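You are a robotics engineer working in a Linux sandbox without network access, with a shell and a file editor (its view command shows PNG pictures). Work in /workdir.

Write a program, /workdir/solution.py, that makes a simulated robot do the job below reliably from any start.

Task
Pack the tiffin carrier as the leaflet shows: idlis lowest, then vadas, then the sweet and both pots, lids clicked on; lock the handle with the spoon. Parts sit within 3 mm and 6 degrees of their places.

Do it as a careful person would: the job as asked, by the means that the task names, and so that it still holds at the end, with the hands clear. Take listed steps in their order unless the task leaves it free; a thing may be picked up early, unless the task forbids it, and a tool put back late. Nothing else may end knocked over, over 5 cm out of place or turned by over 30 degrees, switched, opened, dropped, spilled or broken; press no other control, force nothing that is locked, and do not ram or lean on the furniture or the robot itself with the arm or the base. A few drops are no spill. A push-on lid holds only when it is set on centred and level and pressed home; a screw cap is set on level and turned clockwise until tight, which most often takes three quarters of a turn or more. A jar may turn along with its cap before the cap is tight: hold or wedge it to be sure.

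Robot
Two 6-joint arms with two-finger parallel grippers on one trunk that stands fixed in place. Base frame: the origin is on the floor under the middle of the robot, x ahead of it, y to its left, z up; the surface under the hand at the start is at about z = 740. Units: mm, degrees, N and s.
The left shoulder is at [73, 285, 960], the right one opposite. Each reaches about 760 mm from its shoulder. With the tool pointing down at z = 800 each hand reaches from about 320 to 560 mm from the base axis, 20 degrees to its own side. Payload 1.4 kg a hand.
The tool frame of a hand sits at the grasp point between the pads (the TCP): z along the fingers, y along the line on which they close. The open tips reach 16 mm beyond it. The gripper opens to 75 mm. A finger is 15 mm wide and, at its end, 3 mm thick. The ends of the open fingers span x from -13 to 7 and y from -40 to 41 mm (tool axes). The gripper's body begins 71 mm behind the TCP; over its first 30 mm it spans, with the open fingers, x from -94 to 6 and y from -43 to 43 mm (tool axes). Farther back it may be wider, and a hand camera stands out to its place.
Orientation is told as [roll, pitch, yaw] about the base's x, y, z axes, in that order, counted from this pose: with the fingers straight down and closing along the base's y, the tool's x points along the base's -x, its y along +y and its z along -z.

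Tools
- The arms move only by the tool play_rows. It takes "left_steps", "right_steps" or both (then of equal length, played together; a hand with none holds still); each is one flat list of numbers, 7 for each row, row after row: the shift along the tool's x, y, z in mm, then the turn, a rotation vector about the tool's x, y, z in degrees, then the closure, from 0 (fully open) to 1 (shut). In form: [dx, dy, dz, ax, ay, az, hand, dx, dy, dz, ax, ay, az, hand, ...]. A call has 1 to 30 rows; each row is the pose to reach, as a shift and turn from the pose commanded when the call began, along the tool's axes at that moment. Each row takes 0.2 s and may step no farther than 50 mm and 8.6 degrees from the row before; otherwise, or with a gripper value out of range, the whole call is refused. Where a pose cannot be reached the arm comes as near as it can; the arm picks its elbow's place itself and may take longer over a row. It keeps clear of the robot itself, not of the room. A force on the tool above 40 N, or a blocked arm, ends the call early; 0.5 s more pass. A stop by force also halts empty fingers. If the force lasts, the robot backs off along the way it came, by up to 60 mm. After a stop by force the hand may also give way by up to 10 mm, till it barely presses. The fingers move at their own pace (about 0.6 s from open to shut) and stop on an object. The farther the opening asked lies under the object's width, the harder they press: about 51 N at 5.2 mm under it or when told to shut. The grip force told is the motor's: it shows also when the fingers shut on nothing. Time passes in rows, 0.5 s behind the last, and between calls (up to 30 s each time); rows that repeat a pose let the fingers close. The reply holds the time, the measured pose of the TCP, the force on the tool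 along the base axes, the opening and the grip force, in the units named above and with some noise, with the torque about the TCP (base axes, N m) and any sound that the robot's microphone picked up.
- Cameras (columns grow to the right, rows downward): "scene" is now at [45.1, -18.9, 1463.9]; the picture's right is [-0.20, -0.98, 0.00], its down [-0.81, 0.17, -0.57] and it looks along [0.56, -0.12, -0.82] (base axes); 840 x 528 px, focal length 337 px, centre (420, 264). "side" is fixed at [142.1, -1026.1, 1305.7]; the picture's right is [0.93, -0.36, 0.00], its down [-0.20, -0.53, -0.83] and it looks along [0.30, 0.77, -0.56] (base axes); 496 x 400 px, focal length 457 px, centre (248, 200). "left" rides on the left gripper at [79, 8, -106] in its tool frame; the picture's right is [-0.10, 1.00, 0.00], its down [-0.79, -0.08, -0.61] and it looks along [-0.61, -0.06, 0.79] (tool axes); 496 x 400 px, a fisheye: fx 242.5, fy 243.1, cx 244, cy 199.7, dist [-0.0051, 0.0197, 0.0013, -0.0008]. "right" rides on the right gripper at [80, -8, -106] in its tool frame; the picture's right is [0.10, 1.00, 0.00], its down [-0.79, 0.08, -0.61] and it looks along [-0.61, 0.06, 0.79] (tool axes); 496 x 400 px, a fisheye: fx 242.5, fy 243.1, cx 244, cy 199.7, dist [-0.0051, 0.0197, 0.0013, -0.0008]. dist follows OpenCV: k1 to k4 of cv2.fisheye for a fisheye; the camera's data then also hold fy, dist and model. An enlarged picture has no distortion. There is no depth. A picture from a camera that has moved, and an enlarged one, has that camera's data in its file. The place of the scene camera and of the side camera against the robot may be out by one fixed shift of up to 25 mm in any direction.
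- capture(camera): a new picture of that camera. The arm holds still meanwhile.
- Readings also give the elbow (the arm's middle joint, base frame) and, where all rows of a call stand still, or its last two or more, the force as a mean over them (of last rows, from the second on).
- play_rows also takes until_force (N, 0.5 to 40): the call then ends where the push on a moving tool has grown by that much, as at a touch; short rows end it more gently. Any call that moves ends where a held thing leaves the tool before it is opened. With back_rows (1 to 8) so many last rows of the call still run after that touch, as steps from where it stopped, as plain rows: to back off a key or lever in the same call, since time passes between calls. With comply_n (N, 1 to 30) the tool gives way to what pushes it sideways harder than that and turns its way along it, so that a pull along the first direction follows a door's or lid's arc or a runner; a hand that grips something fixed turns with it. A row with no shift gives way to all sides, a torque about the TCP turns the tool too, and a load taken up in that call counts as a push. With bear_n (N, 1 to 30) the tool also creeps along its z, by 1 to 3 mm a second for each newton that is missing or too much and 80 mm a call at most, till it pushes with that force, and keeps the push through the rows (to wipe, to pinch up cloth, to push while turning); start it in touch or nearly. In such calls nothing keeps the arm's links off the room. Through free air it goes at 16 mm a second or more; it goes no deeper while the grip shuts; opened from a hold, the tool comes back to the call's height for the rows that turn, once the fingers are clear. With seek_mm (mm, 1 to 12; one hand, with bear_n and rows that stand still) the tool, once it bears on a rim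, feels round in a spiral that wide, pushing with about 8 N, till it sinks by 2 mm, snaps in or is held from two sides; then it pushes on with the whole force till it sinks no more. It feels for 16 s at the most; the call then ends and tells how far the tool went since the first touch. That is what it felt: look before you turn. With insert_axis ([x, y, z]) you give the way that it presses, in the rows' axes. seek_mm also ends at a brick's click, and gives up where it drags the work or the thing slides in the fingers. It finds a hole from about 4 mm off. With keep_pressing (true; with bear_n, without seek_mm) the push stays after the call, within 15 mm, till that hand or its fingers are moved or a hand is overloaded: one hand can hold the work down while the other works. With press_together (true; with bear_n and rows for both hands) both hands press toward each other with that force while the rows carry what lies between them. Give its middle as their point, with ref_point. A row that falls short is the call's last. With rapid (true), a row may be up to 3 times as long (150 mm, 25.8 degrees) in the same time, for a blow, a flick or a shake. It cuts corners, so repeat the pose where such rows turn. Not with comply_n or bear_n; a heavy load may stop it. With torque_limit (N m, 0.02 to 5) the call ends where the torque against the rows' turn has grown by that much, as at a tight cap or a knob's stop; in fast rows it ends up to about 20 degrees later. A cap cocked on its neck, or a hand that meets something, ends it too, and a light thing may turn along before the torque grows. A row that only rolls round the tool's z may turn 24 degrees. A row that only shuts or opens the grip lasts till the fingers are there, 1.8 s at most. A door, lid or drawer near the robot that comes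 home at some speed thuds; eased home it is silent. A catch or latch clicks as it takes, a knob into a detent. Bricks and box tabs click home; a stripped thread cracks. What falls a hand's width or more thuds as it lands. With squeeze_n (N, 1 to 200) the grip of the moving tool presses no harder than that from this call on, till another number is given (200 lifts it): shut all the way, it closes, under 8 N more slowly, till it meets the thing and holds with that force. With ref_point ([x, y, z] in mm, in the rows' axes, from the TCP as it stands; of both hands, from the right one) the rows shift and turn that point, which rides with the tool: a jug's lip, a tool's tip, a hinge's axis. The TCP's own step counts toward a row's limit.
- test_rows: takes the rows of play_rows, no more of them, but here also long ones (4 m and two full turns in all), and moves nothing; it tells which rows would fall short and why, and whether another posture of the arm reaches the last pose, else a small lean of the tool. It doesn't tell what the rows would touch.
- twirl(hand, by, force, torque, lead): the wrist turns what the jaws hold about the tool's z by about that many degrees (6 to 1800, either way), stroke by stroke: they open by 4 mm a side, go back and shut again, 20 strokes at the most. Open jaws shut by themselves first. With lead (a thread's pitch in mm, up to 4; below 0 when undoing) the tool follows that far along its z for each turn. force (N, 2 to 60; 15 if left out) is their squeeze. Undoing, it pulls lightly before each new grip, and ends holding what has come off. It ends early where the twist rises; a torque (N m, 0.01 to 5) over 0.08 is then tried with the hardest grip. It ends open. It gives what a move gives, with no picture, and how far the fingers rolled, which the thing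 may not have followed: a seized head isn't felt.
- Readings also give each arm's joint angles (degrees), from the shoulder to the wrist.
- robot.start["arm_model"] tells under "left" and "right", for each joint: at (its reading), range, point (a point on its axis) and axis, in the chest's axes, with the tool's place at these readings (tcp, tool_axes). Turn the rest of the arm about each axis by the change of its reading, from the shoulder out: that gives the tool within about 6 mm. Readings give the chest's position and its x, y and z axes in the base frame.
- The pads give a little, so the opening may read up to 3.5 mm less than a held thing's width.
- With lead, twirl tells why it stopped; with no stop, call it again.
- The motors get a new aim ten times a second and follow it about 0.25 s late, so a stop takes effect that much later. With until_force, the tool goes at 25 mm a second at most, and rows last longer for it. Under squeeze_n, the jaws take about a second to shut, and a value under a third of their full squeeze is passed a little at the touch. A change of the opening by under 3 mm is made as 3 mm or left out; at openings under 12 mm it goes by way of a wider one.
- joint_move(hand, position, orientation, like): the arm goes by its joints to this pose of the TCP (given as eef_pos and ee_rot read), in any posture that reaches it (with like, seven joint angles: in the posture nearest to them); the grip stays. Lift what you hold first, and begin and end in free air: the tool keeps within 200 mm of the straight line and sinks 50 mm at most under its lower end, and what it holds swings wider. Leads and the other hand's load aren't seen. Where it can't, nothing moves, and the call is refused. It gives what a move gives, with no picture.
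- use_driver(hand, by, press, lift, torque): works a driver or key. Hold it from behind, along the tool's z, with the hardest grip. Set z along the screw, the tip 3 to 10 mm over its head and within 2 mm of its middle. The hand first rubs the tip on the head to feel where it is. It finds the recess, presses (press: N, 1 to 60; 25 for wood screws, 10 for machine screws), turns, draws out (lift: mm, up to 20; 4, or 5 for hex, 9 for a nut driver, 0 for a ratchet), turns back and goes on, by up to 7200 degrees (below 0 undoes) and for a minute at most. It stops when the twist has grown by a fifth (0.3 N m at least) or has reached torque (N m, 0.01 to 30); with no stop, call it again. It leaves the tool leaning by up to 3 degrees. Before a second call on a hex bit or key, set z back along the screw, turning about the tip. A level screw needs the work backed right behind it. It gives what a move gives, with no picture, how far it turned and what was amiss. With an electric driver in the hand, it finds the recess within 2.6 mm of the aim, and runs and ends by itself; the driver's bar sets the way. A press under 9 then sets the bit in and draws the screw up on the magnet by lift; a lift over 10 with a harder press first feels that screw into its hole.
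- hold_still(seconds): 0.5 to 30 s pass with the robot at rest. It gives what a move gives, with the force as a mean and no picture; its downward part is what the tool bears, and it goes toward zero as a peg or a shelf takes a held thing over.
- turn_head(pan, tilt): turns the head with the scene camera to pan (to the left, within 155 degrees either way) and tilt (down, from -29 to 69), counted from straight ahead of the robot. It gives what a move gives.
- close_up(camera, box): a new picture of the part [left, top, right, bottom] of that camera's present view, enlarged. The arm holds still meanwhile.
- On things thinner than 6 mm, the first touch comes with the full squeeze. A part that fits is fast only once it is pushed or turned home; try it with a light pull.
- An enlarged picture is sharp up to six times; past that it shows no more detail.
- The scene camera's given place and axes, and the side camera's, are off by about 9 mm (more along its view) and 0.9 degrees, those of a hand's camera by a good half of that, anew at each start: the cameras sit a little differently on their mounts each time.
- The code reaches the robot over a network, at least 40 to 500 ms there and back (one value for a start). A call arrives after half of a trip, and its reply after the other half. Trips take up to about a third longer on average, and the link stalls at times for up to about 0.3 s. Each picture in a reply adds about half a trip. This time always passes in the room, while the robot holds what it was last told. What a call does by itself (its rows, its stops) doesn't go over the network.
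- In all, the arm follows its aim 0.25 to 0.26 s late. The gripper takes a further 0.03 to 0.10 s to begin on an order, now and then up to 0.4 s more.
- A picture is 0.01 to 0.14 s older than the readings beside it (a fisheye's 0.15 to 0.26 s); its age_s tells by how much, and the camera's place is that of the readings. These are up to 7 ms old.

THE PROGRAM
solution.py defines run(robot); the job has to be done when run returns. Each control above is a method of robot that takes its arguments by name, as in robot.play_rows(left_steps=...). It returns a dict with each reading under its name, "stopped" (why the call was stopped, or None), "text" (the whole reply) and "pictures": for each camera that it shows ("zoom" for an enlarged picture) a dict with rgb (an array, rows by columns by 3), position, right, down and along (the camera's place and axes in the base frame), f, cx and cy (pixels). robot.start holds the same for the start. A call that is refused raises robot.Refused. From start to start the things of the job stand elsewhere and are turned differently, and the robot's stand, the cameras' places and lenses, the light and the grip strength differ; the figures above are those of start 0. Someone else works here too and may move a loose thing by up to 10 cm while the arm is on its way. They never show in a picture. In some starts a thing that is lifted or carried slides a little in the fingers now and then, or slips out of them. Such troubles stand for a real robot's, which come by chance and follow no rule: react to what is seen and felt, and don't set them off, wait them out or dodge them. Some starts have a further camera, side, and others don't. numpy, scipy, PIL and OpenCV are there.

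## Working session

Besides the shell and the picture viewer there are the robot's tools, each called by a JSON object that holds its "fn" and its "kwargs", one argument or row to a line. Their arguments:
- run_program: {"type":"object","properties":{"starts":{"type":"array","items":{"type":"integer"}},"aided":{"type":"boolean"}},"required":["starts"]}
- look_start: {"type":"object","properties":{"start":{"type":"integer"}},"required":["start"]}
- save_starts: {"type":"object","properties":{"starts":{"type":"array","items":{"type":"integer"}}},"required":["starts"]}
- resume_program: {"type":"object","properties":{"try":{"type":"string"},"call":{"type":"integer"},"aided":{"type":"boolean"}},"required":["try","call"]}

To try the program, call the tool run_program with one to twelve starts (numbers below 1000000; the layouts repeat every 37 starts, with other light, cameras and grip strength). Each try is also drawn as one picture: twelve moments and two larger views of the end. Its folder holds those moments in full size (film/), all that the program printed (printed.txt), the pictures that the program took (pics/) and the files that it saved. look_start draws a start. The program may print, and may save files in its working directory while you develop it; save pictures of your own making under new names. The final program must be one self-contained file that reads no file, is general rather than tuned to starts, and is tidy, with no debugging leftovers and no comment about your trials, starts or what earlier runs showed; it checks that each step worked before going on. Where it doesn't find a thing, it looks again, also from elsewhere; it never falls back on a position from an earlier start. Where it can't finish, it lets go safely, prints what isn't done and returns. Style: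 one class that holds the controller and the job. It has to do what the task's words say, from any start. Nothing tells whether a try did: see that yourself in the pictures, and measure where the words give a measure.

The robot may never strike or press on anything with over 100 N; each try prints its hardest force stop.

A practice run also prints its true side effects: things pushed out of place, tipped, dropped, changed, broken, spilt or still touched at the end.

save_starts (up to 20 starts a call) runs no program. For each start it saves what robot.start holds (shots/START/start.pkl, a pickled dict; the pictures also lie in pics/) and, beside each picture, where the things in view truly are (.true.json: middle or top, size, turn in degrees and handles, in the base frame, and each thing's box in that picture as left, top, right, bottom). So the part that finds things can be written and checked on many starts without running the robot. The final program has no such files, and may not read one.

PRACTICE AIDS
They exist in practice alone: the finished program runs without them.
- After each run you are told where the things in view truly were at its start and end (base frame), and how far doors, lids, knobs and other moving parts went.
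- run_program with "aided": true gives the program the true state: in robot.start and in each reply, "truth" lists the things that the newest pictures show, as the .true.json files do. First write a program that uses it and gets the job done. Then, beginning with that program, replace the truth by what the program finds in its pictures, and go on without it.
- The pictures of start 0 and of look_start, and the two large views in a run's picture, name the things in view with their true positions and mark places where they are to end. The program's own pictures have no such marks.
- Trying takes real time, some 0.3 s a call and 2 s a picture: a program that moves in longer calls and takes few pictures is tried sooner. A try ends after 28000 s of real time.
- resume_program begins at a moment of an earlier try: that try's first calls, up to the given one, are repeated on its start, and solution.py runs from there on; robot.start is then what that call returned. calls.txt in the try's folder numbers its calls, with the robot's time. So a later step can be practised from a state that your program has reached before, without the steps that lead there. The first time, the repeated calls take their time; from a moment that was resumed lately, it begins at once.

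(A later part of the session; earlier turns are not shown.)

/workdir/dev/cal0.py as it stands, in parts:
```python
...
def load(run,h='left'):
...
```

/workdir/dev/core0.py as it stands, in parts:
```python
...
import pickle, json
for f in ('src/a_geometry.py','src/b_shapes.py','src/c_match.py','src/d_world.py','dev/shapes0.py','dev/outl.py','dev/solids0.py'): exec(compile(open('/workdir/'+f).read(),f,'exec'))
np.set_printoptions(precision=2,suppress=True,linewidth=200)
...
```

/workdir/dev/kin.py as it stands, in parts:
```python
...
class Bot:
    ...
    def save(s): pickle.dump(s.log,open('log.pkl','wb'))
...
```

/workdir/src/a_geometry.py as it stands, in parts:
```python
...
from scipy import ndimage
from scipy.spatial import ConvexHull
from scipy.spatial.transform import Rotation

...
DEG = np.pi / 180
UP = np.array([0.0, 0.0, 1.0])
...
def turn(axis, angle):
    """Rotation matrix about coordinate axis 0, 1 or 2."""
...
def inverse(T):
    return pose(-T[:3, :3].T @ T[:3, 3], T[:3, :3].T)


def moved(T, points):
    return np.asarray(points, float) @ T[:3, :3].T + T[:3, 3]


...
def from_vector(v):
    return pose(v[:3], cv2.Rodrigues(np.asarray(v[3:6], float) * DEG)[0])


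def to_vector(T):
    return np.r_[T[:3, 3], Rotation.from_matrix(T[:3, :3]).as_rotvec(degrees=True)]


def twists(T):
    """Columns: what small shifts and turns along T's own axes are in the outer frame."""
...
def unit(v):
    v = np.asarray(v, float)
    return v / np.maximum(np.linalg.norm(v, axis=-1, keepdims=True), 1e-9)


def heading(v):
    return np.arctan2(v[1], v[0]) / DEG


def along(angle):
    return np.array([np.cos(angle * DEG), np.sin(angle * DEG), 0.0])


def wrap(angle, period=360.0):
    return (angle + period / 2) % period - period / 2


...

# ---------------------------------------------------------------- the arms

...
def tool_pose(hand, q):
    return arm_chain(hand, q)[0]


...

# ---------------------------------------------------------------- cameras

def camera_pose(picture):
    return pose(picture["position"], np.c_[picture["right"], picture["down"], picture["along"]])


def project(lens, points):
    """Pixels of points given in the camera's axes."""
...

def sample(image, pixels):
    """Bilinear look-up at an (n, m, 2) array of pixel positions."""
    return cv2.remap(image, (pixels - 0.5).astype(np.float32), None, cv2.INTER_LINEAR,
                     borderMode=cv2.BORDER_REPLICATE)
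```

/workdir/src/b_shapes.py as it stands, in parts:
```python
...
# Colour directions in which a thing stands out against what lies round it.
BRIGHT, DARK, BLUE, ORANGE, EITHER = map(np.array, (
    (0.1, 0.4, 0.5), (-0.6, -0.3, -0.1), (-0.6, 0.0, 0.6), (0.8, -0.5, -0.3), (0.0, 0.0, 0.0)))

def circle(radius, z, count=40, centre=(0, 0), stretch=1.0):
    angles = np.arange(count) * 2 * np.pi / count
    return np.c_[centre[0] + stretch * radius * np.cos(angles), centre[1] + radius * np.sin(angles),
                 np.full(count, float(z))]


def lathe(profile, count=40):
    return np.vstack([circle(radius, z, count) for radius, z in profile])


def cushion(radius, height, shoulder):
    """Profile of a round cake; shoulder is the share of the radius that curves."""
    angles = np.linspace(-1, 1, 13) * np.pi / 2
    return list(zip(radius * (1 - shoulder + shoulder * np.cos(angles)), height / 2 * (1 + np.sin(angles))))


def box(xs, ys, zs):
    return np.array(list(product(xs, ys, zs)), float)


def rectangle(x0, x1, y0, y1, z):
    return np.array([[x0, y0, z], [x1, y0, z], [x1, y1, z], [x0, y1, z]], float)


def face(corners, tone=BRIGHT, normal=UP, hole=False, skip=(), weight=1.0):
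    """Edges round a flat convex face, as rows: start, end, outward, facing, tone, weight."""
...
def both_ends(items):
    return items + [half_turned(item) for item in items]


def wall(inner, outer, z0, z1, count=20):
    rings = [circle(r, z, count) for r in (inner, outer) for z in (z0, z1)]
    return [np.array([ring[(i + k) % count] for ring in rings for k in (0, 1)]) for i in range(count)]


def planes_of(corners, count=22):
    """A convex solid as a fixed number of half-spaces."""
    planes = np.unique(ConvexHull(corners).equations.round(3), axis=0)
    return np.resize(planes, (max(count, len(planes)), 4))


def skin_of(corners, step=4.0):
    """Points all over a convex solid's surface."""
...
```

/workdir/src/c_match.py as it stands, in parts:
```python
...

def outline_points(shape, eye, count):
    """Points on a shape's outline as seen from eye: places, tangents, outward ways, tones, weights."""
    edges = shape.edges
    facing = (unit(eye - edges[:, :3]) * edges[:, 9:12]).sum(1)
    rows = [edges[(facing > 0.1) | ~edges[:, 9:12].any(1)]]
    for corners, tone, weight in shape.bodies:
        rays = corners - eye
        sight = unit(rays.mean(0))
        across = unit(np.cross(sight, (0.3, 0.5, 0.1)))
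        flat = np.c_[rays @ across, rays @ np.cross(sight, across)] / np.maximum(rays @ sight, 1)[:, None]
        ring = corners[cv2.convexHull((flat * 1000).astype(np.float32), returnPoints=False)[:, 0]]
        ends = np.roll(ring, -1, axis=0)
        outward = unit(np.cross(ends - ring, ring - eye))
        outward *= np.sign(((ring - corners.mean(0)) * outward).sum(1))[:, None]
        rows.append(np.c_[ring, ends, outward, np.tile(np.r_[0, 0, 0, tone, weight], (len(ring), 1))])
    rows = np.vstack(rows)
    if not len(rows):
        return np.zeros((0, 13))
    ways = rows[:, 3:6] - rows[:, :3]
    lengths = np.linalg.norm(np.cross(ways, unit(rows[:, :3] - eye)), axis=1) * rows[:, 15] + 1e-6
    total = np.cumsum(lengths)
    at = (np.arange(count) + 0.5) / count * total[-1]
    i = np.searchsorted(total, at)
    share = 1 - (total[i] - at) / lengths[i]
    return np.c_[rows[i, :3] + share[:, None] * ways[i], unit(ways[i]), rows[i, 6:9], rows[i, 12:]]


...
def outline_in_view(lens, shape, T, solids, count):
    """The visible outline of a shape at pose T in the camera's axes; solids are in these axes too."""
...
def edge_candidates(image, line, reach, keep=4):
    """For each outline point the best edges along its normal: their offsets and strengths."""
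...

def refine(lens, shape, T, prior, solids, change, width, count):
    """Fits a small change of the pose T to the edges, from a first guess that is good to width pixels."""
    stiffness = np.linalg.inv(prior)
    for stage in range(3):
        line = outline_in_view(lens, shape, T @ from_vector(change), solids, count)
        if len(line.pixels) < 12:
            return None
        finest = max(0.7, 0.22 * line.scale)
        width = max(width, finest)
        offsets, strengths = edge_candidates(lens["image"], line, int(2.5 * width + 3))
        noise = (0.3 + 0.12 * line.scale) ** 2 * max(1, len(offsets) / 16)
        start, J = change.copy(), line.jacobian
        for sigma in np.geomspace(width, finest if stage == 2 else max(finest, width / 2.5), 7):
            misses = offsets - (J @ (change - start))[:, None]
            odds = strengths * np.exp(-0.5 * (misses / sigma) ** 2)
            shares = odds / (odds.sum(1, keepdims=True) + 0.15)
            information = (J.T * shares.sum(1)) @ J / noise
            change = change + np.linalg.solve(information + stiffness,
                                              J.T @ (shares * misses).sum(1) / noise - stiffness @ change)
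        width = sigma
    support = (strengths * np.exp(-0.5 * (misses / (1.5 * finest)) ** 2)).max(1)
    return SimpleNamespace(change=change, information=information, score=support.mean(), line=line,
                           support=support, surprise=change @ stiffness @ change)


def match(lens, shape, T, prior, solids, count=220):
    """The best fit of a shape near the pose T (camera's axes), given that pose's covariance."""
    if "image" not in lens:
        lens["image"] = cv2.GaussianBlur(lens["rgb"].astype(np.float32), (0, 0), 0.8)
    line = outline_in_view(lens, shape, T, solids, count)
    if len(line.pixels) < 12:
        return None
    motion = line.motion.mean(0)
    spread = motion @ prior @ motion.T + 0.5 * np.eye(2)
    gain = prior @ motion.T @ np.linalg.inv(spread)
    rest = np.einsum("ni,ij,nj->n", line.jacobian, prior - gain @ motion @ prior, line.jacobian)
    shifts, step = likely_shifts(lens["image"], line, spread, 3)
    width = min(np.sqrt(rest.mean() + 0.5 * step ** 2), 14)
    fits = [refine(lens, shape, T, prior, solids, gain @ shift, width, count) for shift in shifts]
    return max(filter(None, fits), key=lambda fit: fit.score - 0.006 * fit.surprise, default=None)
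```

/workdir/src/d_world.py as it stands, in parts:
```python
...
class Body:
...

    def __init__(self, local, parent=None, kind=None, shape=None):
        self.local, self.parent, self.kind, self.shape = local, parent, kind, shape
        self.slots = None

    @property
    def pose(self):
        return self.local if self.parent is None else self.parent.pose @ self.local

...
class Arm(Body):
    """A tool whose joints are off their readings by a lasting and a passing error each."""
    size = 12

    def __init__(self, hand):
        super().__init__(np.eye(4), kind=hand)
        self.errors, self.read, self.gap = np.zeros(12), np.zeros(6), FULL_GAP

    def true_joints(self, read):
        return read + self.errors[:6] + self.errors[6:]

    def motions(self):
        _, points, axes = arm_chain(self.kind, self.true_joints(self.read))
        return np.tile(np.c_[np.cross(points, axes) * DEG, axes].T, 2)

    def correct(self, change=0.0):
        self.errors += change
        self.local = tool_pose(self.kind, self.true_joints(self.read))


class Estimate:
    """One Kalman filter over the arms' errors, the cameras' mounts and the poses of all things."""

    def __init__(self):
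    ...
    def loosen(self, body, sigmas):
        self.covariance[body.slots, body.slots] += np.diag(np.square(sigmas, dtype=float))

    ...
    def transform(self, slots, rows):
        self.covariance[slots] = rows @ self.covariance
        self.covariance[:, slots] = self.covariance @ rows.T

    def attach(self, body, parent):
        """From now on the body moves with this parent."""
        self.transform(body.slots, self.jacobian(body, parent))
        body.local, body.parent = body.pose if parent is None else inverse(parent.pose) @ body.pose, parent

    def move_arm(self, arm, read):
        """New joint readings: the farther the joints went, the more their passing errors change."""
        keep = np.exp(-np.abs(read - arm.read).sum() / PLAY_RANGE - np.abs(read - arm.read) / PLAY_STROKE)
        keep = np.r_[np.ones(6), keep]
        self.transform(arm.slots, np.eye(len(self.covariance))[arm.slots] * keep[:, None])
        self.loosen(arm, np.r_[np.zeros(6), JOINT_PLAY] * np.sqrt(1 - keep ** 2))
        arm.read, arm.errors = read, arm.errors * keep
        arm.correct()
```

View /tmp/m.png

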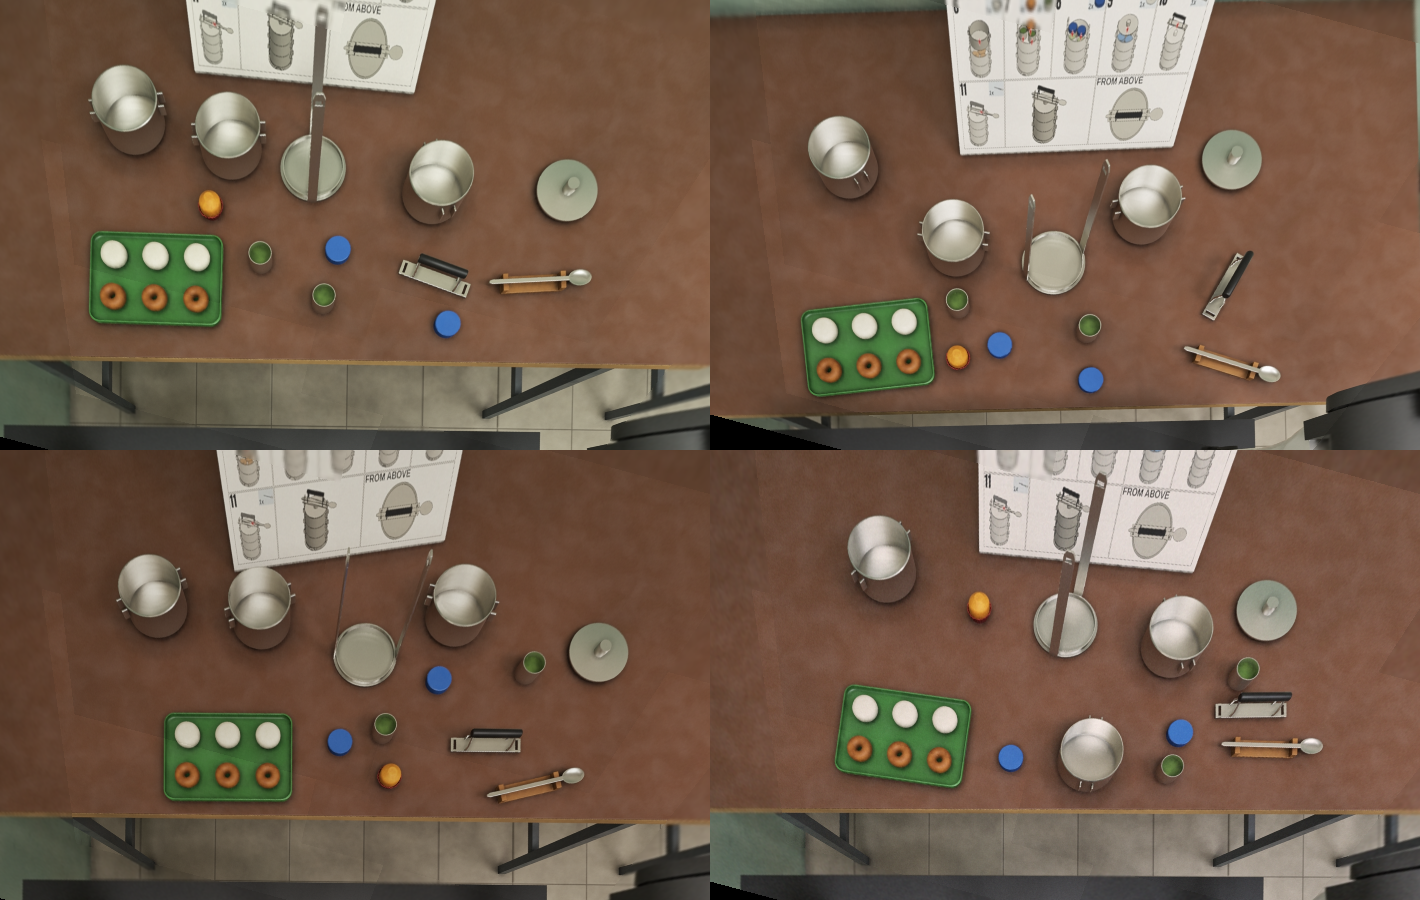

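```bash
cd /workdir; mkdir -p old; cp -r src old/src_ctx2; python - <<'EOF'
import re
p='src/a_geometry.py'; s=open(p).read()
s=s.replace('''from scipy.spatial import ConvexHull
''','''from scipy.spatial import ConvexHull, cKDTree
''')
i=s.index('# ---------------------------------------------------------------- the arms'); j=s.index('# ---------------------------------------------------------------- cameras')
s=s[:i]+'''# ---------------------------------------------------------------- an arm, counted from its shoulder

HANDS = ("left", "right")
SHOULDER = {"left": np.array([60.0, 300.0, 960.0]), "right": np.array([60.0, -300.0, 960.0])}
SHOULDER_OUT, UPPER_ARM, FOREARM, WRIST_LINK, FOREARM_BEND = 20.0, 264.0, 252.25, 74.0, 13.76
WRIST_TO_TCP = np.array([44.0, 0.0, 166.3])
TOOL_DOWN = np.diag([-1.0, 1.0, -1.0])
FULL_GAP = 75.0
# Joints: swing, shoulder, elbow, wrist pitch, wrist side tilt, roll.
JOINT_LOW = np.array([-140.0, -88.0, FOREARM_BEND + 4, -88.0, -88.0, -118.0])
JOINT_HIGH = np.array([140.0, 118.0, 175.0, 88.0, 88.0, 118.0])


def arm_chain(q):
    """The tool's pose, a point on each joint's axis, and the axes."""
    out, side = along(q[0]), along(q[0] + 90)
    rises = np.array([90 - q[1], 90 + FOREARM_BEND - q[1] - q[2], 90 - q[1] - q[2] - q[3]]) * DEG
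    points = [0 * out, SHOULDER_OUT * out]
    for length, rise in zip((UPPER_ARM, FOREARM, WRIST_LINK), rises):
        points.append(points[-1] + length * (np.cos(rise) * out + np.sin(rise) * UP))
    link = turn(2, q[0]) @ turn(1, q[1] + q[2] + q[3] - 180)
    R = link @ turn(0, q[4]) @ TOOL_DOWN @ turn(2, q[5])
    return (pose(points[-1] + R @ WRIST_TO_TCP, R), np.array(points + points[-1:]),
            np.array([UP, side, side, side, link[:, 0], R[:, 2]]))


def joints_for(T):
    """Joint angles for a tool pose; beyond reach the elbow's angle comes out below its range."""
    wrist = T[:3, 3] - T[:3, :3] @ WRIST_TO_TCP
    swing = heading(wrist)
    R = turn(2, -swing) @ T[:3, :3]
    tilt, side = np.arctan2(R[0, 2], -R[2, 2]) / DEG, np.arcsin(np.clip(R[1, 2], -1, 1)) / DEG
    roll = heading((turn(1, -tilt) @ turn(0, side) @ TOOL_DOWN).T @ R[:, 0])
    out = np.hypot(*wrist[:2]) - SHOULDER_OUT - WRIST_LINK * np.sin(tilt * DEG)
    up = wrist[2] + WRIST_LINK * np.cos(tilt * DEG)
    cosine = (out ** 2 + up ** 2 - UPPER_ARM ** 2 - FOREARM ** 2) / (2 * UPPER_ARM * FOREARM)
    bend = np.arccos(np.clip(cosine, -1, 1))
    shoulder = 90 - (np.arctan2(up, out) + np.arctan2(
        FOREARM * np.sin(bend), UPPER_ARM + FOREARM * np.cos(bend))) / DEG
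    elbow = bend / DEG + FOREARM_BEND
    return np.array([swing, shoulder, elbow, 180 - tilt - shoulder - elbow, side, roll])


def joint_margin(q):
    return min((q - JOINT_LOW).min(), (JOINT_HIGH - q).min())


def aimed(yaw, tilt, side=0.0):
    """Tool axes: the fingers tilted from straight down toward the heading yaw, and sideways."""
    return turn(2, yaw) @ turn(1, -tilt) @ turn(0, side) @ TOOL_DOWN


def to_polar(T):
    """A tool pose as azimuth, radius, height, yaw against the azimuth, tilt and side tilt."""
    R, azimuth = T[:3, :3] @ TOOL_DOWN, heading(T[:3, 3])
    return np.array([azimuth, np.hypot(*T[:2, 3]), T[2, 3], wrap(heading(R[:, 0]) - azimuth),
                     np.arcsin(R[2, 0]) / DEG, np.arctan2(R[2, 1], R[2, 2]) / DEG])


def from_polar(v):
    return pose(v[1] * along(v[0]) + v[2] * UP, aimed(v[0] + v[3], v[4], v[5]))


def steps_between(A, B, shift, angle):
    """How many steps of at most this shift and angle lead from one pose to another."""
    way = to_vector(inverse(A) @ B)
    return int(np.ceil(max(np.linalg.norm(way[:3]) / shift, np.linalg.norm(way[3:]) / angle, 1e-3)))


def blend(A, B, share):
    way = to_vector(inverse(A) @ B)
    return A @ from_vector(share * way)


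'''+s[j:]
s=s.replace('''def sample(image''','''def ray_through(lens, pixel):
    """The way to a pixel of a picture without distortion, in the camera's axes."""
    return np.r_[(np.asarray(pixel) - [lens["cx"], lens["cy"]]) / lens["f"], 1]


def sample(image''')
open(p,'w').write(s)

p='src/d_world.py'; s=open(p).read()
s=s.replace('''    size = 12

    def __init__(self, hand):
        super().__init__(np.eye(4), kind=hand)
        self.errors, self.read, self.gap = np.zeros(12), np.zeros(6), FULL_GAP

    def true_joints(self, read):
        return read + self.errors[:6] + self.errors[6:]

    def motions(self):
        _, points, axes = arm_chain(self.kind, self.true_joints(self.read))
        return np.tile(np.c_[np.cross(points, axes) * DEG, axes].T, 2)

    def correct(self, change=0.0):
        self.errors += change
        self.local = tool_pose(self.kind, self.true_joints(self.read))
''','''    size = 12
    OFFSET = np.array([1.0, 2.2, 2.4, 2.7, 1.5, 2.0])
    PLAY = np.array([0.15, 0.15, 0.12, 0.2, 0.2, 0.15])
    PLAY_RANGE, PLAY_STROKE = 150.0, 30.0

    def __init__(self, shoulder):
        super().__init__(np.eye(4), shoulder)
        self.errors, self.read, self.gap = np.zeros(12), np.zeros(6), FULL_GAP

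    @property
    def offsets(self):
        return self.errors[:6] + self.errors[6:]

    def motions(self):
        _, points, axes = arm_chain(self.read + self.offsets)
        return twists(self.parent.pose) @ np.tile(np.c_[np.cross(points, axes) * DEG, axes].T, 2)

    def correct(self, change=0.0):
        self.errors += change
        self.local = arm_chain(self.read + self.offsets)[0]
''')
s=s.replace("/ PLAY_RANGE - np.abs(read - arm.read) / PLAY_STROKE","/ arm.PLAY_RANGE - np.abs(read - arm.read) / arm.PLAY_STROKE").replace("np.r_[np.zeros(6), JOINT_PLAY]","np.r_[np.zeros(6), arm.PLAY]")
s=s.replace('''    def __init__(self, local, parent=None, kind=None, shape=None):
        self.local, self.parent, self.kind, self.shape = local, parent, kind, shape
        self.slots = None
''','''    def __init__(self, local, parent=None, kind=None):
        self.local, self.parent, self.kind, self.shape = local, parent, kind, SHAPES.get(kind)
        self.slots = None
''')
s=s.replace('''    def attach(self, body, parent):''','''    def put(self, body, local, sigmas, parent=None):
        """Forgets what was known of the body and starts anew from this pose."""
        self.covariance[body.slots] = self.covariance[:, body.slots] = 0
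        body.local, body.parent = local, parent
        self.loosen(body, sigmas)

    def rename(self, body, symmetry):
        """Counts a symmetric body's pose from other axes."""
        self.transform(body.slots, twists(inverse(symmetry)) @ np.eye(len(self.covariance))[body.slots])
        body.local = body.local @ symmetry

    def attach(self, body, parent):''')
open('src/f_world.py','w').write(s)
import os; os.remove(p)

p='src/c_match.py'; s=open(p).read()
i=s.index('def refine'); j=s.index('def match(')
s=s[:i]+'''def refine(lens, shape, T, prior, solids, change, width, count):
    """Fits a small change of the pose T to the edges, from a first guess that is good to width pixels.

    A seventh unknown lets the whole outline grow a little, as glare and shade make it do.
    """
    stiffness = np.linalg.inv(np.pad(prior, (0, 1)) + np.diag([0] * 6 + [shape.growth ** 2]))
    change = np.r_[change, 0]
    for stage in range(3):
        line = outline_in_view(lens, shape, T @ from_vector(change), solids, count)
        if len(line.pixels) < 12:
            return None
        finest = max(0.7, 0.22 * line.scale)
        width = max(width, finest)
        offsets, strengths = edge_candidates(lens["image"], line, int(2.5 * width + 3))
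        noise = (0.4 + 0.16 * line.scale) ** 2 * max(1, len(offsets) / 16)
        start, J = change * ([1] * 6 + [0]), np.c_[line.jacobian, np.full(len(offsets), line.scale)]
        for sigma in np.geomspace(width, finest if stage == 2 else max(finest, width / 2.5), 7):
            misses = offsets - (J @ (change - start))[:, None]
            odds = strengths * np.exp(-0.5 * (misses / sigma) ** 2)
            shares = odds / (odds.sum(1, keepdims=True) + 0.15)
            H = (J.T * shares.sum(1)) @ J / noise
            change = change + np.linalg.solve(H + stiffness, J.T @ (shares * misses).sum(1) / noise - stiffness @ change)
        width = sigma
    support = (strengths * np.exp(-0.5 * (misses / (1.5 * finest)) ** 2)).max(1)
    return SimpleNamespace(change=change[:6], score=support.mean(), line=line, support=support,
                           information=H[:6, :6] - np.outer(H[6, :6], H[6, :6]) / (H[6, 6] + stiffness[6, 6]),
                           surprise=change @ stiffness @ change)


def glance(lens, shape, T):
    """How well a shape fits just as it is posed."""
    line = outline_in_view(lens, shape, T, (), 220)
    if len(line.pixels) < 12:
        return 0.0
    offsets, strengths = edge_candidates(lens["image"], line, int(3 * line.scale) + 2)
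    return (strengths * np.exp(-0.5 * (offsets / (0.5 + line.scale)) ** 2)).max(1).mean()


'''+s[j:]
s=s.replace('''    if "image" not in lens:
        lens["image"] = cv2.GaussianBlur(lens["rgb"].astype(np.float32), (0, 0), 0.8)
''','')
s=s.replace('''def outline_points(''','''def smoothed(picture):
    return dict(picture, image=cv2.GaussianBlur(picture["rgb"].astype(np.float32), (0, 0), 0.8))


def outline_points(''')
open('src/d_match.py','w').write(s); os.remove(p)
EOF
cat >> src/b_shapes.py <<'EOF'


def moved_planes(T, planes):
    normals = planes[..., :3] @ T[:3, :3].T
    return np.concatenate([normals, (planes[..., 3] - normals @ T[:3, 3])[..., None]], -1)


# ---------------------------------------------------------------- the gripper, in the tool's axes
# One finger is given with its pad at y = 0; the other is its mirror image.

FINGER_SECTIONS = [box((back, 6.5), (0, thick), (z,)) for z, back, thick in (
    (16, -5.4, 2.8), (-11.6, -28.8, 7.6), (-26, -41, 13.6), (-40, -57, 19.5), (-50, -95, 22.5), (-68, -95, 24))]
FINGER = [np.vstack(pair) for pair in zip(FINGER_SECTIONS, FINGER_SECTIONS[1:])]
PALM = [box((-94, 6), (-43, 43), (-68, -84)), box((-94, -72), (-20, 20), (-83, -105)),
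        np.vstack([circle(29, z, 12, (-44, 0)) for z in (-83, -205)])]
CAMERA_ARM = [box((-16, 75), (-12, 12), (-125, -108)), box((68, 106), (-22, 22), (-136, -98))]
FINGER_PLANES, PALM_PLANES = (np.array([planes_of(solid) for solid in solids]) for solids in (FINGER, PALM))
MIRROR = np.array([1, -1, 1])


def gripper_planes(gap):
    finger = moved_planes(pose((0, gap / 2, 0)), FINGER_PLANES)
    return np.concatenate([finger, finger * np.r_[MIRROR, 1], PALM_PLANES])


def gripper_corners(gap):
    finger = np.vstack(FINGER_SECTIONS) + [0, gap / 2, 0]
    return np.vstack([finger, finger * MIRROR] + PALM + CAMERA_ARM)


def finger_outline(gap):
    """The edges of the fingers that their own camera sees sharply."""
    tip, knee, root = [5.25, 2.79, 14.04], [5.31, 7.64, -13.2], [5.19, 22.3, -48.17]
    pad, corner, back = [4.47, 0.25, 14.84], [-8.26, -0.28, 11.44], [-42.4, 1.54, -26.94]
    rows = np.array([np.r_[a, b, outward, 0, 0, 0, DARK, 1] for a, b, outward in (
        (tip, knee, (0, 1, 0)), (knee, root, (0, 1, 0)), (pad, corner, (0, -1, 0)), (corner, back, (0, -1, 0)),
        (tip, pad, UP))])
    rows[:, [1, 4]] += gap / 2
    return SimpleNamespace(edges=np.vstack([rows, rows * np.r_[np.tile(MIRROR, 4), 1, 1, 1, 1]]), bodies=[], growth=0.1)


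class DistanceField:
    """How far points are from a set of convex solids, up to a range."""
    RANGE = 40.0

    def __init__(self, solids, step):
        corners = np.vstack(solids)
        self.low, self.high, self.step = corners.min(0) - self.RANGE, corners.max(0) + self.RANGE, step
        grid = np.stack(np.meshgrid(*map(np.arange, self.low, self.high + step, [step] * 3), indexing="ij"), -1)
        planes = np.array([planes_of(solid) for solid in solids])
        flat = np.array([(planes[..., :3] @ layer.reshape(-1, 3).T + planes[..., 3:]).max(1).min(0)
                         for layer in grid]).reshape(grid.shape[:3])
        self.values = np.where(flat > 0, np.maximum(flat, (ndimage.distance_transform_edt(flat > 0) - 1) * step), flat)

    def nearest(self, points):
        points = points[((points > self.low) & (points < self.high)).all(1)]
        return ndimage.map_coordinates(self.values, ((points - self.low) / self.step).T, order=1).min(initial=self.RANGE)
EOF
cat > src/c_parts.py <<'EOF'


# ---------------------------------------------------------------- the parts of the carrier and the things round it

TABLE = 740.0
TIN_HEIGHT, TIN_PITCH, TIN_FLOOR, BASE_FLOOR = 52.0, 46.0, 2.5, 1.0
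UPRIGHT_X, UPRIGHT_TOP = 61.0, 186.0
LID_SEAT, HANDLE_SEAT, SPOON_SEAT = 140.0, 166.0, 171.0
SPOON_HOME, SPOON_TIP, SPOON_NECK = 18.6, 97.0, -53.0
# Places in a tin, whose x runs from upright to upright.
BACK, FRONT_LEFT, FRONT_RIGHT = np.array([[0, 30, TIN_FLOOR], [-26, -15, TIN_FLOOR], [26, -15, TIN_FLOOR]])


def part(solids, mark, count=1, period=0, edges=(), bodies=(), skin=None, grips=(), width=0.0, opening=0.0,
         squeeze=40.0, growth=0.35):
    """period: degrees after which it looks the same (0: round). mark: colour, height and patches seen from above."""
    corners = np.vstack(solids)
    skin = np.vstack([skin_of(solid) for solid in solids]) if skin is None else skin
    return SimpleNamespace(
        planes=np.array([planes_of(solid) for solid in solids]), mark=mark, count=count, period=period,
        edges=np.vstack(list(edges) + [np.zeros((0, 16))]), bodies=bodies, skin=skin, grips=list(grips),
        width=width, opening=opening, squeeze=squeeze, growth=growth, height=corners[:, 2].max(),
        radius=np.hypot(*corners[:, :2].T).max(), footprint=corners[ConvexHull(corners[:, :2]).vertices] * [1, 1, 0])


def grip(point, pad, yaw, tilt, side=0.0):
    """The tool's pose that brings the pads' point (x, z) to a point of a part."""
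    R = aimed(yaw, tilt, side)
    return pose(point - R @ [pad[0], 0, pad[1]], R)


def round_grips(height, pad, sides=(0,)):
    return [grip(height * UP, pad, 0, tilt, side) for tilt in (0, 10, 18, 26, 32, 38, 44, 50) for side in sides]


def frame_shape():
    inner, outer, half, head, shoulder = UPRIGHT_X - 1.35, UPRIGHT_X + 1.35, 8.6, 4.9, 179.4
    upright = np.vstack([box((inner, outer), (-half, half), (8, shoulder)), box((inner, outer), (-head, head), (UPRIGHT_TOP,))])
    top = [face(rectangle(inner, outer, -head, head, UPRIGHT_TOP), skip=[0, 2], weight=3)]
    for sign, x in ((-1, inner), (1, outer)):
        slope = [[inner, sign * head, UPRIGHT_TOP], [outer, sign * head, UPRIGHT_TOP],
                 [outer, sign * half, shoulder], [inner, sign * half, shoulder]]
        eye = [[x, -5.1, 170.7], [x, 5.1, 170.7], [x, 5.1, 177.1], [x, -5.1, 177.1]]
        top += [face(slope, EITHER, unit([0, sign * (UPRIGHT_TOP - shoulder), half - head]), skip=[0, 2], weight=2),
                face(eye, EITHER, np.array([sign, 0, 0]), weight=2)]
    return part(both_ends([upright]) + [lathe([(62, 0), (62, 2)], 20)], ("steel", 4, [circle(61, 0)]), period=180,
                edges=[face(circle(62.6, 3.6))] + both_ends(top), bodies=[(b, EITHER, 0.4) for b in both_ends([upright])],
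                skin=np.vstack([skin_of(b) for b in both_ends([upright])] + [circle(62.6, 4, 60)]),
                grips=[grip(np.array([UPRIGHT_X, 0, 165]), (-3, 2), yaw, tilt)
                       for yaw in (90, -90) for tilt in (-15, 0, 15, 30, 40, 50, 60)],
                width=3, opening=34)


def tin_shape():
    lugs = both_ends([box((57, 67), (y - 1.5, y + 1.5), (30, 43)) for y in (-11.35, 11.35)])
    tops = both_ends([face(rectangle(60, 67.2, y - 1.6, y + 1.6, 43), skip=[3], weight=2) for y in (-11.35, 11.35)])
    rings = [circle(56.9, z, 110 if z > 45 else 60) for z in (TIN_HEIGHT, 42, 31, 20, 8)]
    return part(wall(56.5, 57, 0, 50), ("steel", TIN_HEIGHT, [circle(56, 0)]), count=3, period=180, edges=tops,
                bodies=[(lathe([(57.75, 49.6), (57.45, TIN_HEIGHT)]), BRIGHT, 1)],
                skin=np.vstack(rings + [skin_of(lug, 6) for lug in lugs]),
                grips=[grip(57 * along(at) + TIN_HEIGHT * UP, (-8, -7), at + way, tilt)
                       for at in (40, 55, 70, 80, 90, 100, 110, 125, 140) for way in (90, -90)
                       for tilt in (0, 12, 22, 32, 42, 52, 60)],
                width=2.5, opening=26)


def handle_shape():
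    bar = lathe([(6.1, -45.7), (7.1, -44.2), (7.1, 44.2), (6.1, 45.7)], 16)[:, ::-1] + 42 * UP
    slot = face(rectangle(UPRIGHT_X - 2.5, UPRIGHT_X + 2.5, -9.4, 9.4, 4.6), hole=True, weight=2)
    return part([box((-69, 69), (-13.7, 13.7), (0, 3)), lathe([(7, -46), (7, 46)], 12)[:, ::-1] + 42 * UP],
                ("black", 42, [rectangle(-44, 44, -6, 6, 0)]), period=180,
                edges=[face(rectangle(-69.1, 69.1, -13.8, 13.8, 4.6))] + both_ends([slot]), bodies=[(bar, DARK, 0.7)],
                grips=[grip(42 * UP, (-2, 5), 0, tilt, side) for tilt in (0, 10, 20, 30, 40) for side in (0, -15, 15)],
                width=14, opening=40)


def spoon_shape():
    stem = np.array([[SPOON_NECK, -4.1], [91, -4.1], [SPOON_TIP, -2], [SPOON_TIP, 2], [91, 4.1], [SPOON_NECK, 4.1]])
    bowl = np.vstack([circle(15 * np.cos(a), 5.9 + 1.7 * np.sin(a), 32, (-74.8, 0), 22 / 15) for a in (-0.8, 0, 0.8)])
    return part([box((SPOON_NECK, SPOON_TIP), (-4, 4), (1, 4)), np.vstack([circle(14, z, 16, (-75, 0), 1.5) for z in (2, 5)])],
                ("steel", 16, [np.c_[stem, np.zeros(6)], circle(14, 0, 16, (-75, 0), 1.5)]), period=360,
                edges=[face(np.c_[stem, np.full(6, 5.4)], skip=[5])], bodies=[(bowl, BRIGHT, 0.7)],
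                grips=[grip(np.array([-25, 0, 3.5]), (4, 15), yaw, tilt) for yaw in (0, 180) for tilt in (0, 10, 20, 30)],
                width=8, opening=30)


def cake_shape(radius, height, shoulder, colour, tone):
    return part([lathe([(radius - 3, 3), (radius - 3, height - 4)], 16)], (colour, height / 2, [circle(radius - 3, 0)]),
                count=3, bodies=[(lathe(cushion(radius, height, shoulder)), tone, 1)],
                skin=lathe(cushion(radius, height, shoulder)[4::2], 32),
                grips=round_grips(11, (2, 13.5), (0, -4, 4)), width=2 * radius - 1, opening=64, squeeze=3.5, growth=0.5)


def leaflet_shape():
    sheet = np.vstack([box((0, 8), (-215, 215), (0,)), box((150, 200), (-215, 215), (0, 265))])
    return part([sheet], ("steel", 0, [rectangle(0, 70, -213, 213, 0)]), period=360, skin=skin_of(sheet, 14))


SHAPES = {
    "frame": frame_shape(), "tin": tin_shape(), "handle": handle_shape(), "spoon": spoon_shape(),
    "idli": cake_shape(24.15, 23.5, 0.95, "steel", BRIGHT), "vada": cake_shape(23.8, 21, 0.48, "fried", ORANGE),
    "lid": part([lathe([(57, 0), (57, 6)], 20), lathe([(10, 6), (10, 23)], 12)], ("steel", 8, [circle(57, 0)]),
                edges=[face(circle(58.3, 7.5)), face(circle(11.1, 23.7, 16), EITHER)],
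                skin=np.vstack([circle(r, 7.5, int(r * 1.4)) for r in (58, 45, 32, 20)] + [lathe([(11, 15), (11, 24)], 16)]),
                grips=round_grips(16.5, (1, 12)), width=22, opening=48),
    "pot": part([lathe([(20, 0), (20, 28)], 16)], ("chutney", 26, [circle(16, 0)]), count=2,
                edges=[face(circle(21.6, 29.6))], skin=lathe([(21, 10), (21, 20), (21, 30)], 32),
                grips=round_grips(23, (1, 11)), width=42, opening=60, squeeze=12),
    "cap": part([lathe([(22, 0), (22, 9)], 16)], ("blue", 8, [circle(21, 0)]), count=2,
                bodies=[(lathe([(23.7, 0), (23.7, 9.7), (22.9, 10.5)]), BLUE, 1)],
                skin=np.vstack([lathe([(23.3, 1), (23.3, 10)], 32), circle(12, 10, 12)]),
                grips=round_grips(5.5, (2.5, 14.5)), width=46, opening=64, squeeze=8),
    "laddoo": part([lathe([(19, 3), (19, 27)], 16)], ("orange", 26, [circle(16, 0)]),
                   bodies=[(lathe([(19.5, 12.3), (19.5, 23.8), (18.3, 26.6), (9.4, 34.5)]), YELLOW, 1)],
                   skin=lathe([(21, 6), (23.5, 16), (19.5, 25), (10, 35)], 28),
                   grips=round_grips(17, (1, 11)), width=44, opening=64, squeeze=3.5, growth=0.6),
    "tray": part([box((-88, 88), (-130, 130), (0, 2))], ("green", 8, [rectangle(-86, 86, -128, 128, 0)]), period=180,
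                 skin=np.vstack([skin_of(box(xs, ys, (10, 11)), 8) for xs, ys in (
                     ((-88, -84), (-130, 130)), ((84, 88), (-130, 130)), ((-88, 88), (-130, -126)), ((-88, 88), (126, 130)))])),
    "rest": part([box((-62, 62), (-17, 17), (0, 5))], ("fried", 6, [rectangle(-60, 60, -15, 15, 0)]), period=180),
    "leaflet": leaflet_shape(),
}
EOF
python - <<'EOF'
p='/workdir/src/b_shapes.py'; s=open(p).read()
s=s.replace('''BRIGHT, DARK, BLUE, ORANGE, EITHER = map(np.array, (
    (0.1, 0.4, 0.5), (-0.6, -0.3, -0.1), (-0.6, 0.0, 0.6), (0.8, -0.5, -0.3), (0.0, 0.0, 0.0)))''','''BRIGHT, DARK, BLUE, ORANGE, YELLOW, EITHER = map(np.array, (
    (0.1, 0.4, 0.5), (-0.6, -0.3, -0.1), (-0.6, 0.0, 0.6), (0.8, -0.5, -0.3), (0.5, 0.6, -0.6), (0.0, 0.0, 0.0)))''')
open(p,'w').write(s)
EOF
cat > src/e_survey.py <<'EOF'


# ---------------------------------------------------------------- finding things in the head camera's picture

TABLE_COLOUR = np.array([128.0, 84.0, 64.0])
PALETTE = (("table", (128, 84, 64)), ("table", (84, 58, 44)), ("steel", (205, 208, 195)), ("steel", (140, 142, 126)),
           ("steel", (165, 150, 130)), ("black", (36, 35, 32)), ("black", (58, 58, 54)), ("blue", (52, 106, 190)),
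           ("green", (62, 128, 58)), ("chutney", (78, 104, 46)), ("orange", (236, 160, 52)), ("fried", (160, 92, 40)),
           ("fried", (178, 120, 66)))
ALIKE = {"green": ("green", "chutney"), "chutney": ("green", "chutney")}


def hues(rgb):
    """Colours as hue first and brightness second."""
    return np.log(np.asarray(rgb, np.float32) + 6) @ np.float32([[1, 0, 0], [-1, -1, 0.4], [0, 1, 0]])


class PlanView:
    """A picture of the table, sorted into colours and redrawn from straight above."""
    CELL, LOW, HIGH = 3.0, np.array([140.0, -950.0]), np.array([1100.0, 650.0])

    def __init__(self, lens, camera):
        self.lens, self.camera = lens, camera
        self.cells = np.stack(np.meshgrid(*map(np.arange, self.LOW, self.HIGH, [self.CELL] * 2), indexing="ij"), -1)
        middle = (np.abs(self.cells - [520, -150]) < [180, 420]).all(-1)
        table = np.median(self.redrawn(lens["image"], 0)[middle], axis=0)
        colours = hues(lens["image"] * (TABLE_COLOUR / np.maximum(table, 1)))
        self.nearest = np.linalg.norm(colours[:, :, None] - hues([rgb for _, rgb in PALETTE]), axis=3).argmin(2)
        labels, _ = ndimage.label(ndimage.binary_opening(self.layer("table", 0) > 0.5, iterations=2))
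        top = np.argwhere(labels == np.bincount(labels[middle], minlength=2)[1:].argmax() + 1)[:, ::-1]
        self.top = np.zeros(middle.shape, np.uint8)
        if len(top):
            cv2.fillConvexPoly(self.top, cv2.convexHull(top.astype(np.int32)), 1)
        self.inland = ndimage.distance_transform_edt(np.pad(self.top, 1))[1:-1, 1:-1] * self.CELL

    def redrawn(self, image, height):
        points = np.c_[self.cells.reshape(-1, 2), np.full(self.cells[..., 0].size, TABLE + height)]
        pixels = project(self.lens, moved(inverse(self.camera), points)).reshape(self.cells.shape)
        return cv2.remap(image, (pixels - 0.5).astype(np.float32), None, cv2.INTER_LINEAR)

    def layer(self, colour, height):
        wanted = np.array([name in ALIKE.get(colour, (colour,)) for name, _ in PALETTE], np.float32)
        return self.redrawn(wanted[self.nearest], height)

    def from_edge(self, points):
        """How far inside the table's edge points lie."""
        return ndimage.map_coordinates(self.inland, ((np.atleast_2d(points)[:, :2] - self.LOW) / self.CELL).T, order=0)

    def stencil(self, patches, yaw):
        """Weights that count a colour inside the patches and against it round them."""
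        half = int(max(np.hypot(*patch[:, :2].T).max() for patch in patches) / self.CELL) + 7
        inside = np.zeros((2 * half + 1,) * 2, np.uint8)
        for patch in patches:
            corners = (patch @ turn(2, yaw).T)[:, 1::-1] / self.CELL + half
            cv2.fillConvexPoly(inside, (corners * 16).round().astype(np.int32), 1, shift=4)
        away = cv2.distanceTransform(1 - inside, cv2.DIST_L2, 3) * self.CELL
        ring = (away > 5) & (away < 16)
        return (inside / inside.sum() - ring / ring.sum()).astype(np.float32)

    def candidates(self, shape, height, count):
        """The places where a shape's mark fits best, as (score, pose on the table)."""
        colour, _, patches = shape.mark
        layer = self.layer(colour, height)
        yaws = np.arange(0, shape.period, 4.0) if len(patches[0]) < 20 else [0.0]
        best, best_yaw = np.zeros_like(layer), np.zeros_like(layer)
        for yaw in yaws:
            scores = cv2.filter2D(layer, -1, self.stencil(patches, yaw), borderType=cv2.BORDER_CONSTANT)
            best, best_yaw = np.maximum(best, scores), np.where(scores > best, yaw, best_yaw)
        best *= self.top
        peaks = np.argwhere((best == ndimage.maximum_filter(best, 13)) & (best > 0.25))
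        found = []
        for cell in sorted(map(tuple, peaks), key=lambda cell: -best[cell]):
            if len(found) < count and all(np.linalg.norm(self.cells[cell] - T[:2, 3]) > 35 for _, T in found):
                found.append((best[cell], pose(np.r_[self.cells[cell], TABLE], yaw=best_yaw[cell])))
        return found
EOF
cat > dev/core.py <<'EOF'
import os; os.environ["OPENBLAS_NUM_THREADS"]="1"
import pickle, json, glob, time, sys
for f in sorted(glob.glob('/workdir/src/*.py')): exec(compile(open(f).read(),f,'exec'))
np.set_printoptions(precision=2,suppress=True,linewidth=200)
from PIL import Image, ImageDraw
def grid(ims,out='/tmp/m.png',cols=4,scale=1.,labels=None):
    ims=[Image.fromarray(np.clip(i,0,255).astype(np.uint8)) for i in ims]
    if scale!=1: ims=[i.resize((int(i.width*scale),int(i.height*scale)),Image.LANCZOS) for i in ims]
    w=max(i.width for i in ims); h=max(i.height for i in ims); rows=(len(ims)+cols-1)//cols
    M=Image.new('RGB',(w*min(cols,len(ims)),h*rows))
    for k,i in enumerate(ims):
        if labels is not None: ImageDraw.Draw(i).text((3,3),str(labels[k]),fill=(255,255,0))
        M.paste(i,((k%cols)*w,(k//cols)*h))
    M.save(out)
def draw(im,fit,ok=True):
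    for u,s in zip(fit.line.pixels,fit.support):
        x,y=int(u[0]),int(u[1]); im[y,x]=im[y-1,x]=((0,255,0) if ok else (255,255,0)) if s>.4 else (255,0,255)
KIND={'tiffin frame':'frame','tiffin tin':'tin','idli':'idli','vada':'vada','chutney pot':'pot','laddoo sweet':'laddoo','tiffin lid':'lid','carrying handle':'handle','tiffin spoon':'spoon'}
def survey_data():
    out={}
    for d in glob.glob('/workdir/runs/013_start*')+glob.glob('/workdir/runs/009_start*'):
        L=pickle.load(open(d+'/log.pkl','rb')); P=[e for e in L if e['kind']=='pic' and e['h']=='scene']
        out[int(d.split('start')[1])]=([e['pic'] for e in P],P[0]['truth'] or L[0]['r']['truth'])
    return dict(sorted(out.items()))
EOF
cat > dev/t_plan.py <<'EOF'
exec(open('/workdir/dev/core.py').read())
ims=[]
for s,(P,tr) in survey_data().items():
    t0=time.time(); V=PlanView(smoothed(P[0]),camera_pose(P[0])); o=[]
    for k,sh in SHAPES.items():
        c=V.candidates(sh,sh.mark[1],sh.count+(4 if k in('tin','lid','frame') else 1))
        T=[t for t in tr if KIND.get(t['name'])==k]
        if k in('lid','frame'): continue
        o.append(k+' '+','.join(f"{sc:.2f}"[1:]+('' if not T or min(np.linalg.norm(p[:2,3]-t['centre'][:2]) for t in T)<40 else '!') for sc,p in c))
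    print(s,round(time.time()-t0,1),' | '.join(o))
    ims.append(np.array([c for _,c in PALETTE])[V.nearest][120:420,130:720])
grid(ims[:6],cols=3)
EOF
time python dev/t_plan.py
```

```text
0 7.7 tin .98!,.94,.94!,.94,.88,.48!,.40! | handle .88!,.85 | spoon .86,.66! | idli .92,.91,.91,.69! | vada .00,.98,.98,.52! | pot .98,.95,.67! | cap .99,.99 | laddoo .78 | tray .68,.47 | rest .59,.59 | leaflet .76,.74
1 8.5 tin .98!,.91,.91,.89,.78!,.73!,.59! | handle .86,.75! | spoon .93,.72! | idli .84,.82,.80,.70! | vada .97,.97,.94,.46! | pot .00,.96,.68! | cap .00,.99 | laddoo .82 | tray .67,.47 | rest .54,.54 | leaflet .54,.54
2 8.3 tin .98,.97,.97,.96!,.85!,.57!,.49! | handle .74!,.62! | spoon .94,.68! | idli .87,.87,.85,.72! | vada .98,.98,.98,.73! | pot .90,.90,.68! | cap .95,.95 | laddoo .43 | tray .64,.45 | rest .59,.58 | leaflet .90,.86
3 8.6 tin .97!,.94,.94,.93!,.93,.54!,.51! | handle .80!,.75! | spoon .88,.73! | idli .87,.84,.82,.72! | vada .98,.97,.96,.51! | pot .91,.89,.66! | cap .98,.96 | laddoo .79 | tray .65,.46 | rest .61,.60 | leaflet .70,.61
4 7.2 tin .98,.97,.97,.94!,.91!,.40!,.37! | handle .82!,.76 | spoon .85,.65! | idli .94,.94,.93,.68! | vada .00,.99,.98,.46! | pot .99,.97,.68! | cap .99,.98 | laddoo .84 | tray .67,.47 | rest .60,.59 | leaflet .89,.78
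5 7.1 tin .98,.98!,.94!,.91,.89,.48!,.40! | handle .84!,.83 | spoon .83,.64! | idli .89,.87,.87,.74! | vada .99,.98,.98,.52! | pot .98,.97,.68! | cap .99,.99 | laddoo .65 | tray .67,.47 | rest .59,.59 | leaflet .61,.55
6 7.7 tin .98,.98,.97,.96!,.93!,.77!,.53! | handle .85!,.78 | spoon .81,.70! | idli .94,.94,.92,.66! | vada .99,.97,.97,.55! | pot .98,.98,.68! | cap .00,.98 | laddoo .56 | tray .66,.46 | rest .59,.58 | leaflet .63,.61
7 8.6 tin .98!,.97,.95,.95!,.94,.49!,.40! | handle .89!,.83! | spoon .90,.72! | idli .90,.90,.88,.72! | vada .00,.00,.99,.52! | pot .98,.92,.69! | cap .99,.99 | laddoo .78 | tray .65,.45 | rest .61,.60 | leaflet .67,.64
8 7.9 tin .98,.97,.96,.94!,.81!,.50!,.46! | handle .89!,.81 | spoon .80,.54! | idli .97,.97,.96,.66! | vada .98,.98,.98,.57! | pot .98,.97,.67! | cap .99,.98 | laddoo .58 | tray .65,.45 | rest .60,.59 | leaflet .92,.85
9 7.6 tin .99!,.89,.78,.75!,.71!,.59!,.42! | handle .77,.62! | spoon .94,.65! | idli .78,.77,.75,.73! | vada .95,.94,.92,.41! | pot .97,.97,.69! | cap .99,.99 | laddoo .73 | tray .64,.45 | rest .53,.52 | leaflet .78,.69
10 7.7 tin .98!,.92,.91!,.88!,.75!,.49!,.49! | handle .90,.88! | spoon .88,.62! | idli .89!,.88!,.87!,.71! | vada .99!,.97!,.96!,.35! | pot .98,.96,.68! | cap .00,.99 | laddoo .97 | tray .69,.48 | rest .55,.55 | leaflet .49,.49
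11 7.9 tin .98!,.92,.91!,.90,.73!,.51!,.51! | handle .89!,.73! | spoon .91,.76! | idli .84,.82,.79,.70! | vada .98,.97,.96,.75! | pot .92,.92!,.66! | cap .98,.97 | laddoo .38 | tray .65,.46 | rest .57,.56 | leaflet .49,.49
13 8.3 tin .97,.97!,.96,.95,.92!,.57!,.52! | handle .81,.74! | spoon .90,.74! | idli .93,.92,.90,.71! | vada .99,.98,.98,.37! | pot .98,.95,.69! | cap .99,.98 | laddoo .96 | tray .66,.45 | rest .61,.60 | leaflet .78,.78
16 7.8 tin .98!,.93,.93,.89!,.77!,.64!,.49! | handle .92,.72! | spoon .87,.79! | idli .88,.88,.86!,.66! | vada .97,.96,.96,.39! | pot .00,.99,.68! | cap .00,.99 | laddoo .81 | tray .67,.48 | rest .54,.54 | leaflet .74,.71
17 8.1 tin .96!,.95!,.91,.89,.77!,.74,.53! | handle .76,.74! | spoon .93,.78! | idli .86,.86,.83,.80! | vada .98,.98,.98,.55! | pot .93,.84,.68! | cap .97,.97 | laddoo .73 | tray .64,.45 | rest .59,.58 | leaflet .59,.56
18 6.9 tin .98!,.98,.95,.94,.75!,.63!,.49! | handle .80!,.77 | spoon .92,.65! | idli .87,.84,.83,.69! | vada .99,.98,.96,.44! | pot .93,.92,.68! | cap .99,.98 | laddoo .69 | tray .66,.46 | rest .59,.58 | leaflet .73,.69
real	2m10.236s
user	2m0.690s
sys	0m8.044s
```

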